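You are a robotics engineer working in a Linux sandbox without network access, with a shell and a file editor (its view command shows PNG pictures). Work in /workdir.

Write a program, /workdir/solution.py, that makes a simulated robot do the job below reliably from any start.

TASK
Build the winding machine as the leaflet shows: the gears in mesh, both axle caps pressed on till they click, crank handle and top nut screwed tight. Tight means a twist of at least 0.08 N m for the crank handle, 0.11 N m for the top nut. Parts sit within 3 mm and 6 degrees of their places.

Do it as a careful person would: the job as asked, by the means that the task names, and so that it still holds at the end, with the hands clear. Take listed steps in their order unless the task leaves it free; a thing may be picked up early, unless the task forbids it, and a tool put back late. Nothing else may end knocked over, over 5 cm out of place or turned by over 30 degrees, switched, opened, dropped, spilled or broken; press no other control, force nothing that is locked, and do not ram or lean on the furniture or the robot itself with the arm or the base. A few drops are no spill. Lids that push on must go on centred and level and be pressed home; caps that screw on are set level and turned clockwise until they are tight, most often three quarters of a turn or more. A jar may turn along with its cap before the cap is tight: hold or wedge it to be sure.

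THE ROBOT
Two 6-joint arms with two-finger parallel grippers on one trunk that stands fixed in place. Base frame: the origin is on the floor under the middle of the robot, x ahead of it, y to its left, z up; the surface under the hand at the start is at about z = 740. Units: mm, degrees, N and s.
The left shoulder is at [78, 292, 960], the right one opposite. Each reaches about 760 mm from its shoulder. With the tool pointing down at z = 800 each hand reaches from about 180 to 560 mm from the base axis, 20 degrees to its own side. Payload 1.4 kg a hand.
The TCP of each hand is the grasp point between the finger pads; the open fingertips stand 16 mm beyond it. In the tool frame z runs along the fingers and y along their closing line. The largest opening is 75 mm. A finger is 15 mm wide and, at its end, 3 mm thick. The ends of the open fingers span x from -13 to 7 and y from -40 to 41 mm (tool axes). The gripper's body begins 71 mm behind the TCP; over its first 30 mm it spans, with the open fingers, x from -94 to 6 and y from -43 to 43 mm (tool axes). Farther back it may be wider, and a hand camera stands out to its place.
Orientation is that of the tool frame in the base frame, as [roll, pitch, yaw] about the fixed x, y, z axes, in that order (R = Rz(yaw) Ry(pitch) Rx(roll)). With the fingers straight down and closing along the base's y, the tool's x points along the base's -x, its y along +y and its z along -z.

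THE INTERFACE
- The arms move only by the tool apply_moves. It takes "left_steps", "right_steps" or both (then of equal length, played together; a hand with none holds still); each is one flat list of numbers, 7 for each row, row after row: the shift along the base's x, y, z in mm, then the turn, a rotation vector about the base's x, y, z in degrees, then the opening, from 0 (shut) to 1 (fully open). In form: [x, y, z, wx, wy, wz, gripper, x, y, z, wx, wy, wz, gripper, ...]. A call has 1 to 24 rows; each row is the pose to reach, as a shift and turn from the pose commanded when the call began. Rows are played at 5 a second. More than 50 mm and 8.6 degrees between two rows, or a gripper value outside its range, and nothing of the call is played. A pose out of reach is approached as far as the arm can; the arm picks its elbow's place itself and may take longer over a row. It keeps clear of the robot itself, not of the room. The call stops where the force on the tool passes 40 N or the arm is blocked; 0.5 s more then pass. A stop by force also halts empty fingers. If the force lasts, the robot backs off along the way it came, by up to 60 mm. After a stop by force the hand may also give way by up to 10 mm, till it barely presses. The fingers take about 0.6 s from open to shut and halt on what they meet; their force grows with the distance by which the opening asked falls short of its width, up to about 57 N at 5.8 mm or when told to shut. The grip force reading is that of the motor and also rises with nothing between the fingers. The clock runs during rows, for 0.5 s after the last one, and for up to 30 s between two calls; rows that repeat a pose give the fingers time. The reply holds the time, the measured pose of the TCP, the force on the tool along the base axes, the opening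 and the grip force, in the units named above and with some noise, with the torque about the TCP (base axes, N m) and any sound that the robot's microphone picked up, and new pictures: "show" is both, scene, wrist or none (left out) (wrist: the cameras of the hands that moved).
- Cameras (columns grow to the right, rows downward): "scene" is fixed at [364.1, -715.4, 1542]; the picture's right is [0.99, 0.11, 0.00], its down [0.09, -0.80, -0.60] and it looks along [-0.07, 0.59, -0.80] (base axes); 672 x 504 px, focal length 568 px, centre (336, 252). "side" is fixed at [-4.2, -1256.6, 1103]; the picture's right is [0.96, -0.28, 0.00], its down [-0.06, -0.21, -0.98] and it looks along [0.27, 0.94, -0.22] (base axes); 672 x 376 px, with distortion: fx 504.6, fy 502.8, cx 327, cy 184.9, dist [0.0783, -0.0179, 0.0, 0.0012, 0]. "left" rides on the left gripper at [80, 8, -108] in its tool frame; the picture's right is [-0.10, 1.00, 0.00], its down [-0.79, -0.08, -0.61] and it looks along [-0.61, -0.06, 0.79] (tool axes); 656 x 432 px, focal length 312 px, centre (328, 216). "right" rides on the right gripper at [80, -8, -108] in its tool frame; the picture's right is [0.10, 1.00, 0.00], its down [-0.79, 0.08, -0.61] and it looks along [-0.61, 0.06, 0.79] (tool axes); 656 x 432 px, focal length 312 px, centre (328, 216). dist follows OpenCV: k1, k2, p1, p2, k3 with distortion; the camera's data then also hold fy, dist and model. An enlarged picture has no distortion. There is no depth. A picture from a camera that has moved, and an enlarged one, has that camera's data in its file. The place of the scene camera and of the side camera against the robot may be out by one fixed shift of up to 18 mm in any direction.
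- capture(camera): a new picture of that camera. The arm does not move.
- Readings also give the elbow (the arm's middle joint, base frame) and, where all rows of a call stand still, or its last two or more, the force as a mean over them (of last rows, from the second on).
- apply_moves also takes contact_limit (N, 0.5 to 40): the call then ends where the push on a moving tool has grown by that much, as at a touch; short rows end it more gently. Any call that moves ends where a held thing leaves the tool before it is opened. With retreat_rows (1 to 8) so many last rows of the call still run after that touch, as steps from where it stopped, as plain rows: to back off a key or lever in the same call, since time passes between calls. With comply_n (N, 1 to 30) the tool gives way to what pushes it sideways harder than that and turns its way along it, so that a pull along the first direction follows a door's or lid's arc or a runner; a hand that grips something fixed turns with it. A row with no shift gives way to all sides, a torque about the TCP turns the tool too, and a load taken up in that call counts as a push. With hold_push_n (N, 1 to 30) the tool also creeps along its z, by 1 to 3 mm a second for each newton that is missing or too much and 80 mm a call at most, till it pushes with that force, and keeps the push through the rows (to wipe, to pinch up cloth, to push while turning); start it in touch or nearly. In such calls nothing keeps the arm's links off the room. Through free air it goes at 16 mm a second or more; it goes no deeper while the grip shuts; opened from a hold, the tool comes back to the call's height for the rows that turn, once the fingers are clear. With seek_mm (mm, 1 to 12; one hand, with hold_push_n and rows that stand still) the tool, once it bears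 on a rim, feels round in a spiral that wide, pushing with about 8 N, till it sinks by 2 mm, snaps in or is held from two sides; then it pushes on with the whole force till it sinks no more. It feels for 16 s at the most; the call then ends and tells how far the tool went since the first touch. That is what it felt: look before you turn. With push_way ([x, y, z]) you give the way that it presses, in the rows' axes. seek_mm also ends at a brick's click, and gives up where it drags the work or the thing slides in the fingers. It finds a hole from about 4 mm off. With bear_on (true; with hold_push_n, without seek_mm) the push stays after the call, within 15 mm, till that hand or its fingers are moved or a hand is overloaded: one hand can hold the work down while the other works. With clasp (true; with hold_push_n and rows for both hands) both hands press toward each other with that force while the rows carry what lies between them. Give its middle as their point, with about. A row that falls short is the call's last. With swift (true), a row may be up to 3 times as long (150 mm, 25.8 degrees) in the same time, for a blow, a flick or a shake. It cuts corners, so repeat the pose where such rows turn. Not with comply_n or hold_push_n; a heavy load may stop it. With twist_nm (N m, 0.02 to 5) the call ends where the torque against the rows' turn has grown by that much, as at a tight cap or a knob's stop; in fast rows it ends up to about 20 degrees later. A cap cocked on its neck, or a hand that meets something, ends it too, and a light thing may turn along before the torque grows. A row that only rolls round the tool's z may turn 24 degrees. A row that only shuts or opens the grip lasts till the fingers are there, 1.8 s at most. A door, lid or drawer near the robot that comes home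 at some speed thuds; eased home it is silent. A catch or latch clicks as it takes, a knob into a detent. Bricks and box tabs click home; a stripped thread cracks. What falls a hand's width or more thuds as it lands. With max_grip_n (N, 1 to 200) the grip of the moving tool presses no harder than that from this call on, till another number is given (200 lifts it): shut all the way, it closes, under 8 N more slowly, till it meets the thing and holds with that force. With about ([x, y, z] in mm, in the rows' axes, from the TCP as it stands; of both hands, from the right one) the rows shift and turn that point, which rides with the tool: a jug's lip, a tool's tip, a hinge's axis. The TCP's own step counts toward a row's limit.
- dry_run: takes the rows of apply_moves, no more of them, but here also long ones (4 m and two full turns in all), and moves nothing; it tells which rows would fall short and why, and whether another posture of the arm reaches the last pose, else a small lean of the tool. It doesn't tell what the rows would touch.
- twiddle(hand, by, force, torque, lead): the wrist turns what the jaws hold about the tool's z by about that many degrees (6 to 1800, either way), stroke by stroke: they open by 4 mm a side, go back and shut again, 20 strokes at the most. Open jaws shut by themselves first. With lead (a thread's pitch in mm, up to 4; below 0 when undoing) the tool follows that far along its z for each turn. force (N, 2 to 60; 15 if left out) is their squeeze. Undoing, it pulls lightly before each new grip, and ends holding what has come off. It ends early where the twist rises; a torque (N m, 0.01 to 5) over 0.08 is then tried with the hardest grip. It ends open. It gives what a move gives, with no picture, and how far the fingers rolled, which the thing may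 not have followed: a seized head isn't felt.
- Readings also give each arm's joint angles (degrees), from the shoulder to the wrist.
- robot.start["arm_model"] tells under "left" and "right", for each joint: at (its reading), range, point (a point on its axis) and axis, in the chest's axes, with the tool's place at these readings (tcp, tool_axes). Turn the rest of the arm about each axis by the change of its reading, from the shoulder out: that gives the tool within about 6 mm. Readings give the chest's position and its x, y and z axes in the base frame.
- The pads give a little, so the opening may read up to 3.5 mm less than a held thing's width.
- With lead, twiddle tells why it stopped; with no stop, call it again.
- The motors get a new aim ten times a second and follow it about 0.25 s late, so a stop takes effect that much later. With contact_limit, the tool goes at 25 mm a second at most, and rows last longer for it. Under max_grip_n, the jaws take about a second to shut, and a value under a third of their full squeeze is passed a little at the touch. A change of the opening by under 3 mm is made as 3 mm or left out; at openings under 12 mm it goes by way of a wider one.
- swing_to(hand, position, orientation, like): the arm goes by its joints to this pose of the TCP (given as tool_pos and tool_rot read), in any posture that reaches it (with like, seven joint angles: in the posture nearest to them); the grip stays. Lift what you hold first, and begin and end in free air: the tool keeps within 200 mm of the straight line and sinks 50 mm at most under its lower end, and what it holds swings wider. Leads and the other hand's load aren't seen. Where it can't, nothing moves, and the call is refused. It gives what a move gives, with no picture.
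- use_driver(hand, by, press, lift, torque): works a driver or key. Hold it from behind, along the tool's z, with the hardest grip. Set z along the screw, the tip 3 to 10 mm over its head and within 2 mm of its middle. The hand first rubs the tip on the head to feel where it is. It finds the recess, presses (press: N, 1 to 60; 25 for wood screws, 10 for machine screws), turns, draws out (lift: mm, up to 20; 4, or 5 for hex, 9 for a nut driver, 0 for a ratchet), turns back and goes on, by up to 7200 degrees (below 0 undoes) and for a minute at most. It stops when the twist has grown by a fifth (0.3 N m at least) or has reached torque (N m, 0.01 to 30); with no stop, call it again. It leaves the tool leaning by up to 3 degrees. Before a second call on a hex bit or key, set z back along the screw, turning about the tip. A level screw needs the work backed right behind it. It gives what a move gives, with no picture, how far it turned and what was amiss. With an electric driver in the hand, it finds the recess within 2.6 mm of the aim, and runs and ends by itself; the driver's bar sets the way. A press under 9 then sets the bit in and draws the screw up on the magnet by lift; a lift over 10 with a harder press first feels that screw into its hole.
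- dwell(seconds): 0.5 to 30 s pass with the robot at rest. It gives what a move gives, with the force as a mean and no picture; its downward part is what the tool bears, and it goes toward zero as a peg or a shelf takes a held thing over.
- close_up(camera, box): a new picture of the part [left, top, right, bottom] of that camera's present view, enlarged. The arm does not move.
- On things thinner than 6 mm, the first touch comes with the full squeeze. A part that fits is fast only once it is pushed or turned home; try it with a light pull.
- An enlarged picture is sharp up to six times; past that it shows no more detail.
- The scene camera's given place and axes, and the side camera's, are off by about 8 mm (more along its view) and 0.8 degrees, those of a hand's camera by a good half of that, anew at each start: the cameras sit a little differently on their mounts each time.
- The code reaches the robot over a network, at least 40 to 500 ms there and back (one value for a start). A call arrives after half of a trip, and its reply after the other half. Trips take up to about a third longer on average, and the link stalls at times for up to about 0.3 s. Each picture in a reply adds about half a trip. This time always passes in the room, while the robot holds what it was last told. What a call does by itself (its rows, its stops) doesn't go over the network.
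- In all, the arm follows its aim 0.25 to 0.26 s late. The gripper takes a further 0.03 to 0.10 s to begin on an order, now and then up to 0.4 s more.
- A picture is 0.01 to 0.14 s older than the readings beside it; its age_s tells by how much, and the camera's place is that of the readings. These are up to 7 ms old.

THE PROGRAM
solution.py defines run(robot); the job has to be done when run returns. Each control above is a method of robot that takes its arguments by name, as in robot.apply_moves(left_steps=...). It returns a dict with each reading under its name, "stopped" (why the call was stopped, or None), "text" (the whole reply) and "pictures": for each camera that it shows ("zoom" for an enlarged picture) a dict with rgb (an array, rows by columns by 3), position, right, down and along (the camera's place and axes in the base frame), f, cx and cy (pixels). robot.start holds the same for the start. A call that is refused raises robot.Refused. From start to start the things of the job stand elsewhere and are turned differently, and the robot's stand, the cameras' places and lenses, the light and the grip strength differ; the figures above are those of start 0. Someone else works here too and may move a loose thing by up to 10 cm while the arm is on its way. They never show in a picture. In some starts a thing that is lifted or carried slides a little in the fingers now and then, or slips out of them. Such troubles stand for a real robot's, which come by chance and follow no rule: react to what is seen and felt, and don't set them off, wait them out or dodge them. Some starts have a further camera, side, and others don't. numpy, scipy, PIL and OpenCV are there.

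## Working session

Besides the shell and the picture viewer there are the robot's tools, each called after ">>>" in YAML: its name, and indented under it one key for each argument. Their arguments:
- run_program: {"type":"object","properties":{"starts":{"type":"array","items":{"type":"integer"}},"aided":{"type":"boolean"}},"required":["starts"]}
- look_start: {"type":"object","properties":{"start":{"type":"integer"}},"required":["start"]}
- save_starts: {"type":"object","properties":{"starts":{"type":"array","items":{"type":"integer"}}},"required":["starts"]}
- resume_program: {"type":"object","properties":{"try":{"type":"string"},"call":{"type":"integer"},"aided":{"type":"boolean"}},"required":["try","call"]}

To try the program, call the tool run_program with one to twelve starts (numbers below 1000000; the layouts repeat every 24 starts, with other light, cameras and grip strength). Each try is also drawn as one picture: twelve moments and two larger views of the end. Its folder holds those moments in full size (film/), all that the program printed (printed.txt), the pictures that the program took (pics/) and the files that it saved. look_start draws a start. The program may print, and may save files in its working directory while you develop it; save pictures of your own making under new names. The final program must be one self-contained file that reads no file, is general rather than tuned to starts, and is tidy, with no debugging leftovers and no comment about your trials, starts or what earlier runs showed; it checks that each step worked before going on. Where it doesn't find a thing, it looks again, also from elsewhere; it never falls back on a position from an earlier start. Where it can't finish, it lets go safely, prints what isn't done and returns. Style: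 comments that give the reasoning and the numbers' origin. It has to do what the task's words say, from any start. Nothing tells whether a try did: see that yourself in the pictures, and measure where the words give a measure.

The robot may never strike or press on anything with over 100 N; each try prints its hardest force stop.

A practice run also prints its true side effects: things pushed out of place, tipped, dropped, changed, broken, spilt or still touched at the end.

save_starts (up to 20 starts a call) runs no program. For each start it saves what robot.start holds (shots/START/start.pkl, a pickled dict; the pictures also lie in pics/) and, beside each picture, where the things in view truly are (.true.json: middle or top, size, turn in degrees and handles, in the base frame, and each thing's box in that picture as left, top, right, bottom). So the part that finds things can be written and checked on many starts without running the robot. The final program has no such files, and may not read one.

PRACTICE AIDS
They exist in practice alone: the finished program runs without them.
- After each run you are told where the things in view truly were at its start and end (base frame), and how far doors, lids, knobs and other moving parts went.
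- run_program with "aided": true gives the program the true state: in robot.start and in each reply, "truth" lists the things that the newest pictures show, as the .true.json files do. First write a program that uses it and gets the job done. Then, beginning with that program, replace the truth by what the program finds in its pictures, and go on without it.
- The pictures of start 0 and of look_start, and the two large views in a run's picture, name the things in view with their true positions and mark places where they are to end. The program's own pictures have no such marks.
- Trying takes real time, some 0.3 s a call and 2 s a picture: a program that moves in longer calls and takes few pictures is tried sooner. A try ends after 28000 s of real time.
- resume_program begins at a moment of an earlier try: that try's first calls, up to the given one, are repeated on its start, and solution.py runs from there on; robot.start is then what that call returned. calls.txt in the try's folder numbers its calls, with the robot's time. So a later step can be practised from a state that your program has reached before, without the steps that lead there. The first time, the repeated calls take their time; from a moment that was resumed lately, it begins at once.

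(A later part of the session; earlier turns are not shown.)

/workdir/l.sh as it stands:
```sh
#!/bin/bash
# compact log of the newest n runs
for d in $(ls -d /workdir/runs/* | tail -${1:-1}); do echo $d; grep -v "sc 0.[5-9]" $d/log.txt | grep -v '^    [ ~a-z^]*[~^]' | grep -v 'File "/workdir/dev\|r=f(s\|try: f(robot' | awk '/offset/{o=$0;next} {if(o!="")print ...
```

```bash
cd /workdir; ./l.sh 3 | grep -v " dip \| clasp "
```

```text
/workdir/runs/023_start11
== checkpoint 22  t=43 real=42 cpu=11
 36 take right spindle gear 17.7 -> 1.00
   40 r dle gear f779 sc 0.33 0.70 d [ 0.5 -3.9  2.5 -0.2  0.1  0.3] 0.5s
 49 offset spindle gear -> [  0.93   0.47 117.83]
 49 lower right 121.0 0.0 2.5 0.0 -> 117.83
 49 enter right 127.5 6.5 -> 
 58 offset spindle gear -> [ -0.56  -0.03 120.  ]
 71 offset spindle gear -> [  0.66   0.33 117.02]
 76 offset spindle gear -> [  0.43   0.43 116.07]
 76 ease right 118.0 -> 
 80 offset spindle gear -> [0.08 0.03 5.33]
 80 lower right 4.0 -> 5.33
 84 offset spindle gear -> [-0.27  0.15 -0.29]
 84 leave right 85.0 -> -0.29
== checkpoint 84  t=135 real=165 cpu=30
 100 take right yarn plate 38.7 -> 1.00
 119 offset yarn plate -> [ 1.54 -0.72 27.18]
 119 lower right 20.4 90.0 2.5 0.0 -> 27.18
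 129 offset yarn plate -> [ 0.15 -0.35 20.33]
 129 lower right 20.4 90.0 2.5 0.0 -> 20.33
 129 enter right 27.4 7.0 90.0 -> 
 132 offset yarn plate -> [ 0.16 -0.36  5.97]
 132 lower right 5.0 90.0 -> 5.97
 136 offset yarn plate -> [-0.16 -0.03  0.51]
 136 leave right 85.0 -> 0.51
   TRUE yarn plate: in base [-45.54  -0.18] foot 43.0 top 59.0 yaw -70.0 tilt 0 base [377.0, -55.0] -161.0 0
== checkpoint 136  t=212 real=271 cpu=49
 152 take left winding core 33.0 -> 1.00
   155 r ing core f1046 sc 0.33 0.61 d [-1.3  3.3 -4.5 -3.6 -3.7  1.7] 0.3s
recess [0.61 0.6  0.6  0.59 0.45 0.44 0.44 0.45 0.46 0.6  0.6  0.6 ]
 172 offset winding core -> [ 0.01  0.77 44.49]
 172 lower left 46.0 90.0 2.5 0.0 -> 44.49
 172 enter left 58.0 12.0 90.0 -> 
 189 offset winding core -> [-0.43  1.63  5.07]
 189 lower left 5.4 90.0 2.5 0.0 -> 5.07
 189 enter left 11.4 6.0 90.0 -> 
 192 offset winding core -> [-0.76  1.8   1.54]
 192 lower left 0.0 90.0 -> 1.54
 196 offset winding core -> [0.15 0.42 1.01]
 196 leave left 45.0 -> 1.01
   TRUE winding core: in base [-45.54  -0.18] foot 59.0 top 119.0 yaw -70.0 tilt 0 base [377.0, -55.0] -161.0 0
   TRUE spindle gear: in base [-45.54  -0.18] foot 3.0 top 71.0 yaw -160.0 tilt 0 base [377.0, -55.0] -161.0 0
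== checkpoint 196  t=306 real=404 cpu=65
/workdir/runs/023_start5
== checkpoint 22  t=52 real=47 cpu=12
   26 l rn guide f841 sc 0.35 0.47 d [-1.8  0.3 -9.1 -3.  -4.5  4.9] 0.6s
 26 take left yarn guide 14.0 -> 0.00
   30 l rn guide f908 sc 0.37 0.47 d [ 0.3  1.2 -4.4 -2.  -3.6  3. ] 0.6s
   33 l rn guide f820 sc 0.35 0.46 d [ 3.6 -2.2  2.5  2.8  7.7 -6.6] 0.3s
   35 l rn guide f717 sc 0.42 0.50 d [-4.6 -0.  -1.9 -2.9 -6.5  4.8] 0.5s
Traceback (most recent call last):
  File "solution.py", line 16, in run
    w.put_guide();rel(w,'yarn guide');mark(w)
  File "/workdir/src/k_job.py", line 102, in put_guide
    arm, there = self.fetch(part, seat, (0, 20, 45), 45, turned=lambda yaw: np.where(yaw % 180, np.inf, 0))
  File "/workdir/src/k_job.py", line 26, in fetch
    if self.take(arm, part, G, width):
  File "/workdir/src/h_hands.py", line 98, in take
    self.clasp(arm, part, width)
  File "/workdir/src/h_hands.py", line 109, in clasp
    raise Trouble(f"the fingers closed to {arm.gap:.0f} mm on the {part.name}")
a_math.Trouble: the fingers closed to 28 mm on the yarn guide
/workdir/runs/023_start7
   13 r base     f529 sc 0.10 0.14 d [0. 0. 0. 0. 0. 0.] FAILED
RESEED base
== checkpoint 14  t=20 real=23 cpu=7
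 28 take right large gear 28.0 -> 1.00
 47 offset large gear -> [ 0.78 -0.31 22.63]
 47 lower right 25.0 0.0 2.5 0.0 -> 22.63
 47 enter right 31.5 6.5 -> 
 58 offset large gear -> [-0.07  1.17 23.92]
 61 offset large gear -> [-0.21 -0.2  18.71]
 61 ease right 22.0 -> 
 64 offset large gear -> [-0.08  0.2  -0.23]
 64 lower right 0.0 -> -0.23
 68 offset large gear -> [-0.03  0.27 -0.05]
 68 leave right 40.0 -> -0.05
== checkpoint 68  t=100 real=141 cpu=29
{'name': 'crank handle', 'centre': [390.0, -293.0, 749.0], 'size': [21.0, 21.0, 60.0], 'yaw': -115.0, 'tilt': 88, 'foot_top_z': [734.0, 765.
   71 r k handle f1151 sc 0.48 d [-1.7  1.2 -1.3  1.4  8.8 -4.3] 0.2s
   73 r k handle f859 sc 0.49 d [-2.8  0.4 -1.   1.8 -8.4 16.4] 0.2s
== checkpoint 76  t=124 real=164 cpu=37
```

```bash
cd /workdir; ls; wc -l src/*.py dev/*.py; ls runs | tail -20
```

```text
cal13.pkl
dev
kin0.py
l.sh
m.py
pics
runs
shots
solution.py
src
start0
summ.py
t.py
v
   169 src/a_math.py
   261 src/b_shape.py
   101 src/c_world.py
   254 src/d_arm.py
    57 src/e_parts.py
   149 src/f_plan.py
    74 src/g_sight.py
   207 src/h_hands.py
   116 src/k_job.py
    81 dev/aid.py
    52 dev/ba.py
    56 dev/ba2.py
    29 dev/batch.py
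    22 dev/geo.py
    52 dev/kin.py
     5 dev/mos.py
    58 dev/mv.py
    27 dev/parts0.py
    11 dev/plot.py
   110 dev/rig.py
     9 dev/tr.py
   178 dev/vis.py
  2078 total
009_start13
009_start8
010_start12
011_start0
012_start0
013_start0
014_start11
015_start11
016_start11
017_start11
018_start11
019_start11
019_start3
019_start5
020_start5
021_start11
022_start11
023_start11
023_start5
023_start7
```

```bash
cd /workdir; cat src/a_math.py src/b_shape.py
```

```text
import cv2
import numpy as np
from scipy.spatial.transform import Rotation

UP = np.array([0.0, 0.0, 1.0])
TABLE = 740.0


class Trouble(Exception):
    """A step did not go as planned; the text says what was seen or felt."""


# ---------------------------------------------------------------- poses (4 x 4, mm and degrees)

def rot(v):
    return Rotation.from_rotvec(np.asarray(v, float), degrees=True).as_matrix()


def rvec(R):
    return Rotation.from_matrix(R).as_rotvec(degrees=True)


def unit(v):
    return np.asarray(v, float) / (np.linalg.norm(v) + 1e-12)


def pose(p=(0, 0, 0), R=np.eye(3)):
    T = np.eye(4)
    T[:3, :3], T[:3, 3] = R, p
    return T


def inv(T):
    return pose(-T[:3, :3].T @ T[:3, 3], T[:3, :3].T)


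def apply(T, P):
    return np.asarray(P, float) @ T[:3, :3].T + T[:3, 3]


def spin(deg):
    return pose(R=rot([0, 0, deg]))


def raised(T, mm):
    return pose([0, 0, mm]) @ T


def heading(v):
    return float(np.degrees(np.arctan2(v[1], v[0])))


def wrap(deg, period=360.0):
    return (deg + period / 2) % period - period / 2


def angle(a, b):
    return float(np.degrees(np.arccos(np.clip(unit(a) @ unit(b), -1, 1))))


def tip_onto(a, b):
    """The shortest turn that lays direction a onto b."""
    axis = np.cross(a, b)
    return rot(unit(axis if axis.any() else np.cross(a, [1, 0.3, 0])) * angle(a, b))


def nudge(T, x, pivot):
    """T shifted by x[:3] and turned by x[3:] about the pivot."""
    R = rot(x[3:])
    return pose(pivot - R @ pivot + x[:3], R) @ T


def gap6(T, T0, point=(0, 0, 0)):
    """The nudge that takes T0 to T, told at a point of their own frame."""
    return np.r_[apply(T, point) - apply(T0, point), rvec(T[:3, :3] @ T0[:3, :3].T)]


def between(A, B, t):
    return nudge(A, gap6(B, A) * t, A[:3, 3])


def spread(mm, deg):
    return np.diag(np.r_[np.broadcast_to(mm, 3), np.broadcast_to(deg, 3)].astype(float) ** 2)


# ---------------------------------------------------------------- the arms' geometry

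SIDE = {"left": 1.0, "right": -1.0}
# Joint ranges from arm_model; the elbow is kept 25 degrees short of straight, where it loses control.
LOW = np.array([-148.0, -88, 25, -88, 2, -118])
HIGH = np.array([173.0, 118, 175, 88, 178, 118])
UPPER_ARM, FOREARM, FOREARM_BEND = 264.0, np.hypot(245, 60), np.arctan2(60, 245)


def tool(p, yaw=0.0, lean=0.0):
    """Fingers down, closing level. Yaw 0 has the camera on the robot's side; a positive lean
    points the fingers away from the camera."""
    return pose(p, rot([0, 0, yaw]) @ rot([0, -lean, 0]) @ np.diag([-1.0, 1, -1]))


def links(hand, q):
    """The tool's pose, and a point on each joint's axis and its direction. The numbers are those
    of arm_model with all joints turned back to zero."""
    s = SIDE[hand]
    points = np.array([[60, 0, 960], [80, 0, 960], [80, 0, 1224], [20, 0, 1469], [20, 0, 1543],
                       [20, 0, 1543]]) + [0, 300 * s, 0]
    axes = np.array([[0, 0, -s], [0, 1, 0], [0, 1, 0], [0, 1, 0], [-s, 0, 0], [0, 1, 0]])
    M = np.eye(4)
    for i, R in enumerate(rot(axes * np.asarray(q)[:, None])):
        step = pose(points[i] - R @ points[i], R)
        points[i], axes[i] = apply(M, points[i]), M[:3, :3] @ axes[i]
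        M = M @ step
    return M @ pose([64, 133.7 * s, 1543], np.array([[1, 0, 0], [0, 0, -s], [0, s, 0]])), points, axes


def fk(hand, q):
    return links(hand, q)[0]


def jacobian(hand, q, point):
    """Shift of a point that rides on the tool (mm) and turn (degrees) per degree of each joint."""
    _, points, axes = links(hand, q)
    return np.vstack([np.radians(np.cross(axes, point - points)).T, axes.T])


def ik(hand, T):
    """Joint angles with the elbow up, for one pose or a stack. Out of reach, the elbow reads straight."""
    s = SIDE[hand]
    x, z = T[..., :3, 0], T[..., :3, 2]
    wrist = T[..., :3, 3] - 44 * x - 166.3 * z - [60, 300 * s, 960]
    swing = np.arctan2(wrist[..., 1], wrist[..., 0])
    out = np.stack([np.cos(swing), np.sin(swing), 0 * swing], -1)
    pitch = (np.arctan2((z * out).sum(-1), z[..., 2]) + np.pi / 4) % (2 * np.pi) - np.pi / 4
    r = (wrist * out).sum(-1) - 20 - 74 * np.sin(pitch)
    h = wrist[..., 2] - 74 * np.cos(pitch)
    bend = np.arccos(np.clip((r * r + h * h - UPPER_ARM ** 2 - FOREARM ** 2) / (2 * UPPER_ARM * FOREARM), -1, 1))
    shoulder = np.arctan2(r, h) - np.arctan2(FOREARM * np.sin(bend), UPPER_ARM + FOREARM * np.cos(bend))
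    elbow = bend + FOREARM_BEND
    flap = np.arccos(np.clip(-s * (z * np.cross(UP, out)).sum(-1), -1, 1))
    x0 = np.cos(pitch)[..., None] * out - np.sin(pitch)[..., None] * UP
    roll = -s * np.arctan2((np.cross(x0, x) * z).sum(-1), (x0 * x).sum(-1))
    return np.degrees(np.stack([-s * swing, shoulder, elbow, pitch - shoulder - elbow, flap, roll], -1))


def leeway(hand, T):
    """Degrees left to the nearest joint's end; below zero the pose is out of reach."""
    q = ik(hand, T)
    return np.minimum(q - LOW, HIGH - q).min(-1)


def hand_distance(P, gap):
    """Distance of points (tool frame) from the fingers, the rail, the motor and the camera on its
    stalk. The outline comes from the task's figures and from pictures of one hand by the other."""
    x, y, z = P[..., 0], np.abs(P[..., 1]), P[..., 2]
    back = np.interp(z, [-50, -39, -21, 1.6, 15], [-95, -66, -42, -16, -5])
    thick = np.interp(z, [-50, -40, -13, 15], [22, 17.5, 7.3, 3])

    def box(*d):
        d = np.stack(d)
        return np.linalg.norm(np.maximum(d, 0), axis=0) + np.minimum(d.max(0), 0)

    return np.minimum.reduce([
        box(np.maximum(x - 7, 0.65 * (back - x)), np.maximum(gap / 2 - y, y - gap / 2 - thick),
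            np.maximum(z - 15.5, -72 - z)),
        box(np.abs(x + 44) - 51, y - 50, np.abs(z + 72) - 13),
        box(np.hypot(x + 44, y) - 29, np.abs(z + 140) - 60),
        box(np.abs(x + 82) - 13, y - 16, np.abs(z + 95) - 12),
        box(np.abs(x - 30) - 50, y - 12, np.abs(z + 118) - 5),
        np.sqrt((x - 87) ** 2 + np.maximum(y - 8, 0) ** 2 + (z + 117) ** 2) - 17])
from a_math import *

# ---------------------------------------------------------------- solids and their visible edges


class Lathe:
    """A round solid, or a hole, from its (radius, height) profile; smooth lists rings without a crease."""

    def __init__(self, profile, at=(0, 0), hole=False, smooth=()):
        self.r, self.z = np.array(profile, float).T
        self.z = self.z + 1e-6 * np.arange(len(self.z))
        self.at, self.hole, self.smooth = np.array([*at, 0.0]), hole, smooth

    def inside(self, P, m):
        r, z = np.hypot(P[..., 0] - self.at[0], P[..., 1] - self.at[1]), P[..., 2]
        pick = np.minimum if m > 0 else np.maximum
        wall = pick(np.interp(z - m, self.z, self.r), np.interp(z + m, self.z, self.r))
        return (r < wall - m) & (z > self.z[0] + m) & (z < self.z[-1] - m)

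    def edges(self, eye, step):
        for i, (r, z) in enumerate(zip(self.r, self.z)):
            if i not in self.smooth:
                a = np.linspace(0, 2 * np.pi, int(np.clip(2 * np.pi * r / step, 16, 120)), endpoint=False)
                yield np.c_[r * np.cos(a), r * np.sin(a), z + 0 * a] + self.at, np.c_[-np.sin(a), np.cos(a), 0 * a]
        e = eye - self.at
        for r, z, dr, h in zip(self.r, self.z, np.diff(self.r), np.diff(self.z)):
            if h < max(1.4, 0.8 * step) or self.hole:
                continue
            # The outline of a cone is where the eye lies in its tangent plane.
            c = (r + dr / h * (e[2] - z)) / (np.hypot(e[0], e[1]) + 1e-6)
            if abs(c) < 0.97:
                n = int(np.clip(h / step, 1, 40))
                for a in np.arctan2(e[1], e[0]) + np.arccos(c) * np.array([1, -1]):
                    out = np.array([np.cos(a), np.sin(a), 0])
                    line = out * dr + UP * h
                    yield (self.at + out * r + UP * z + (np.arange(n)[:, None] + 0.5) / n * line,
                           np.tile(unit(line), (n, 1)))


class Prism:
    """An upright solid, or a hole, whose outline is star-shaped about its middle."""

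    def __init__(self, outline, z0, z1, at=(0, 0), hole=False, rims=(0, 1), posts=True):
        self.outline, self.z, self.at = np.array(outline, float), (z0, z1), np.array([*at, 0.0])
        self.hole, self.rims, self.posts = hole, rims, posts
        t = np.linspace(0, 1, 200, endpoint=False)[None, :, None]
        p = (self.outline[:, None] * (1 - t) + np.roll(self.outline, -1, 0)[:, None] * t).reshape(-1, 2)
        self.wall = np.interp(np.linspace(-np.pi, np.pi, 5761), np.arctan2(p[:, 1], p[:, 0]), np.hypot(*p.T),
                              period=2 * np.pi)

    def inside(self, P, m):
        x, y, z = P[..., 0] - self.at[0], P[..., 1] - self.at[1], P[..., 2]
        wall = self.wall[np.rint((np.arctan2(y, x) / np.pi + 1) * 2880).astype(int)]
        return (np.hypot(x, y) < wall - 2 * m) & (z > self.z[0] + m) & (z < self.z[1] - m)

    def edges(self, eye, step):
        d = np.roll(self.outline, -1, 0) - self.outline
        length = np.hypot(*d.T)
        n = np.clip(np.round(length / step), 1, 60).astype(int)
        i = np.repeat(np.arange(len(n)), n)
        t = (np.arange(len(i)) - np.repeat(np.cumsum(n) - n, n) + 0.5) / n[i]
        for rim in self.rims:
            yield (np.c_[self.outline[i] + t[:, None] * d[i], self.z[rim] + 0 * t] + self.at,
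                   np.c_[d[i] / length[i, None], 0 * t])
        if self.posts:
            k = int(np.clip((self.z[1] - self.z[0]) / step, 1, 30))
            z = self.z[0] + (np.arange(k) + 0.5) / k * (self.z[1] - self.z[0])
            P = np.c_[np.repeat(self.outline, k, 0), np.tile(z, len(d))] + self.at
            yield P, np.tile(UP, (len(P), 1))


class Eyelet:
    """A wire ring that stands in the y-z plane."""
    hole = False

    def __init__(self, height, radius, wire):
        self.mid, self.radius, self.wire = UP * height, radius, wire

    def inside(self, P, m):
        return np.hypot(np.hypot(P[..., 1], P[..., 2] - self.mid[2]) - self.radius, P[..., 0]) < self.wire - m

    def edges(self, eye, step):
        a = np.linspace(0, 2 * np.pi, int(np.clip(2 * np.pi * self.radius / step, 12, 60)), endpoint=False)
        P = self.mid + self.radius * np.c_[0 * a, np.cos(a), np.sin(a)]
        along = np.c_[0 * a, -np.sin(a), np.cos(a)]
        side = np.cross(along, eye - P)
        side *= self.wire / (np.linalg.norm(side, axis=1)[:, None] + 1e-9)
        yield P + side, along
        yield P - side, along


def sight_lines(P, eye, lo, hi, steps):
    """Which lines from the points to the eye cross a box, and points along them inside it."""
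    d = eye - P
    with np.errstate(divide="ignore", invalid="ignore"):
        a, b = (lo - P) / d, (hi - P) / d
    t0 = np.maximum(np.nanmax(np.minimum(a, b), 1), 0)
    t1 = np.minimum(np.nanmin(np.maximum(a, b), 1), 1)
    k = t1 > t0
    return k, P[k, None] + (t0[k, None] + (t1 - t0)[k, None] * steps)[..., None] * d[k, None]


class Shape:
    """Solids and holes about one axis. It looks the same after a turn by period (0: after any turn)."""

    def __init__(self, *solids, period=0):
        self.solids, self.period = solids, period
        self.corners = np.vstack([p for s in solids for p, _ in s.edges(np.array([1e3, 0, 0]), 4)])
        self.lo, self.hi = self.corners.min(0), self.corners.max(0)
        self.mid = np.array([0, 0, (self.lo[2] + self.hi[2]) / 2])
        self.radius = np.linalg.norm(self.corners - self.mid, axis=1).max()
        self._skin = None

    def inside(self, P, m=0.12):
        out = np.all((P > self.lo - 1) & (P < self.hi + 1), -1)
        Q = P[out]
        hit = np.zeros(len(Q), bool)
        for s in self.solids:
            hit = hit & ~s.inside(Q, -m) if s.hole else hit | s.inside(Q, m)
        out[out] = hit
        return out

    def skin(self):
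        """Points a few millimetres apart all over it, for telling how near the hand comes."""
        if self._skin is None:
            step = float(np.clip(self.radius / 10, 3, 7))
            grid = np.stack(np.meshgrid(*[np.linspace(a, b, int((b - a) / step) + 2) for a, b in
                                          zip(self.lo, self.hi)]), -1).reshape(-1, 3)
            grid = grid[self.inside(grid, -0.3)]
            bare = ~(self.inside(grid + UP * step) & self.inside(grid - UP * step))
            sides = [p for s in self.solids for eye in ([1e3, 0, 0], [0, 1e3, 0])
                     for p, _ in s.edges(np.array(eye), step)]
            P = np.vstack([grid[bare]] + sides)
            self._skin = P[np.unique(np.rint(P / step * 1.5), axis=0, return_index=True)[1]]
        return self._skin

    def hides(self, P, eye):
        k, Q = sight_lines(P, eye, self.lo, self.hi, np.linspace(0.05, 1, 28) ** 1.8)
        k[k] = self.inside(Q).any(1)
        return k

    def edges(self, eye, step):
        P, V = map(np.vstack, zip(*[e for s in self.solids for e in s.edges(eye, step)]))
        seen = ~self.hides(P, eye)
        return P[seen], V[seen]


class Fingers:
    """The fingers as their own camera sees them: a chain of edges in the tool frame, for a shut hand."""
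    chain = np.array([(7.18, 17.53, -40), (6.27, 7.28, -13.31), (5.78, 2.73, 14.13), (5.78, 0, 14.13),
                      (1.27, 0, 14.17), (-4.94, 0, 14.04), (-16.07, 0, 1.6), (-46.15, 0, -45)])
    mid, radius, period = np.zeros(3), 60.0, 360

    def __init__(self):
        self.gap = 75.0

    def hides(self, P, eye):
        k, Q = sight_lines(P, eye, np.array([-100, -65, -85]), np.array([10, 65, 18]), np.linspace(0.01, 1, 40) ** 1.5)
        k[k] = (hand_distance(Q, self.gap) < 0.8).any(1)
        return k

    def edges(self, eye, step):
        P, V = [], []
        for side in (1, -1):
            chain = (self.chain + [0, self.gap / 2, 0]) * [1, side, 1]
            for a, b in zip(chain, chain[1:]):
                t = np.linspace(0.12, 0.88, max(2, int(np.linalg.norm(b - a) / step)))[:, None]
                P.append(a + (b - a) * t)
                V.append(unit(b - a) + 0 * t)
        return np.vstack(P), np.vstack(V)


def rect(a, b):
    return [(a / 2, -b / 2), (a / 2, b / 2), (-a / 2, b / 2), (-a / 2, -b / 2)]


# ---------------------------------------------------------------- fitting a shape to a picture's edges

class Picture:
    def __init__(self, data):
        self.rgb, self.f = data["rgb"], data["f"]
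        self.centre = np.array([data["cx"], data["cy"]]) - 0.5
        self.size = np.array(self.rgb.shape[1::-1])
        self.blurred = {}

    def pixels(self, P):
        return self.centre + self.f * P[..., :2] / np.maximum(P[..., 2:], 1)

    def shows(self, P):
        u = self.pixels(P)
        return (P[:, 2] > 30) & np.all((u > 3) & (u < self.size - 4), 1)

    def smooth(self, sigma):
        """Brightness and two colour differences; wood on green differs more in colour than in brightness."""
        if sigma not in self.blurred:
            mix = np.array([[0.33, 0.34, 0.33], [1.5, -1.5, 0], [0.5, 0.5, -1]], np.float32)
            self.blurred[sigma] = cv2.transform(cv2.GaussianBlur(self.rgb.astype(np.float32), (0, 0), sigma), mix)
        return self.blurred[sigma]

    def edges_near(self, u, normal, reach):
        """The three strongest edges across each model edge: offsets in pixels, and contrasts."""
        sigma = 0.7 if reach < 7 else 1.2 if reach < 16 else 2.2
        n = np.ceil(1.5 * reach / sigma) + 1
        d = np.arange(-n, n + 1) * sigma / 1.5
        along, v = np.c_[normal[:, 1], -normal[:, 0]] * sigma * 2, 0
        for k in (-1, 0, 1):
            g = ((u + k * along)[:, None] + d[None, :, None] * normal[:, None]).astype(np.float32)
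            v = v + cv2.remap(self.smooth(sigma), g[..., 0], g[..., 1], cv2.INTER_CUBIC,
                              borderMode=cv2.BORDER_REPLICATE) / 3
        slope = np.linalg.norm(v[:, 2:] - v[:, :-2], axis=2) / (v[..., :1].mean(1) + 15)
        a, b, c = slope[:, :-2], slope[:, 1:-1], slope[:, 2:]
        peak = np.where((b > a) & (b >= c), b, 0)
        offset = d[2:-2] + sigma / 1.5 * np.clip(0.5 * (a - c) / np.minimum(a - 2 * b + c, -1e-6), -0.5, 0.5)
        best = np.argsort(-peak, 1)[:, :3]
        return np.take_along_axis(offset, best, 1), np.take_along_axis(peak, best, 1)


def visible_edges(shape, T, pic, others=(), spacing=7):
    """Edge points and their directions in the camera's frame; others are (shape, pose) that may hide them."""
    depth = max(60, apply(T, shape.mid)[2])
    P, V = shape.edges(inv(T)[:3, 3], max(0.7, spacing * depth / pic.f))
    P, V = apply(T, P), V @ T[:3, :3].T
    k = pic.shows(P)
    for other, where in others:
        back = inv(where)
        k[k] = ~other.hides(apply(back, P[k]), back[:3, 3])
    return P[k], V[k]


def edge_slopes(pic, P, V, pivot):
    """The edges' normals in the picture, and their pixels along these per mm and degree of a nudge."""
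    t = V[:, :2] - P[:, :2] * V[:, 2:] / P[:, 2:]
    normal = np.c_[-t[:, 1], t[:, 0]] / (np.linalg.norm(t, axis=1)[:, None] + 1e-9)
    g = pic.f / P[:, 2:] * np.c_[normal, -(normal * P[:, :2]).sum(1) / P[:, 2]]
    return normal, np.c_[g, np.radians(np.cross(P - pivot, g))]


def fit(shape, T, pic, expected, cov, others=(), reaches=(6, 3, 1.5, 0.8)):
    """Refines T, a pose in the camera's frame, searching ever less far (mm) for the edges.
    Gives the pose, the share of the edges that were found, its covariance and the edge points' count."""
    info = np.linalg.inv(cov)
    for mm in reaches:
        pivot = apply(T, shape.mid)
        P, V = visible_edges(shape, T, pic, others)
        if len(P) < 12:
            return T, 0.0, cov, len(P)
        normal, J = edge_slopes(pic, P, V, pivot)
        reach = float(np.clip(mm * pic.f / np.median(P[:, 2]), 2.5, 45))
        offset, contrast = pic.edges_near(pic.pixels(P), normal, reach)
        # A contrast of 0.035 is about twice the pictures' grain.
        trust = contrast ** 2 / (contrast ** 2 + 0.035 ** 2) * (1 + contrast / (contrast[:, :1] + 1e-9)) / 2
        x, x0 = np.zeros(6), gap6(T, expected, shape.mid)
        for narrowing in (0.7, 0.5, 0.4, 0.3, 0.25, 0.2, 0.2):
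            s = max(narrowing * reach, 0.6)
            w = trust * np.exp(-0.5 * ((offset - (J @ x)[:, None]) / s) ** 2)
            w = w / (w.sum(1)[:, None] + 0.15) / (2 * s) ** 2
            H = J.T @ (J * w.sum(1)[:, None]) + info
            x = np.linalg.solve(H, J.T @ (w * offset).sum(1) - info @ x0)
        T = nudge(T, x, pivot)
    miss = (offset - (J @ x)[:, None]) / max(0.9, 0.25 * reach)
    return T, float((trust * np.exp(-0.5 * miss ** 2)).max(1).mean()), np.linalg.inv(H), len(P)
```

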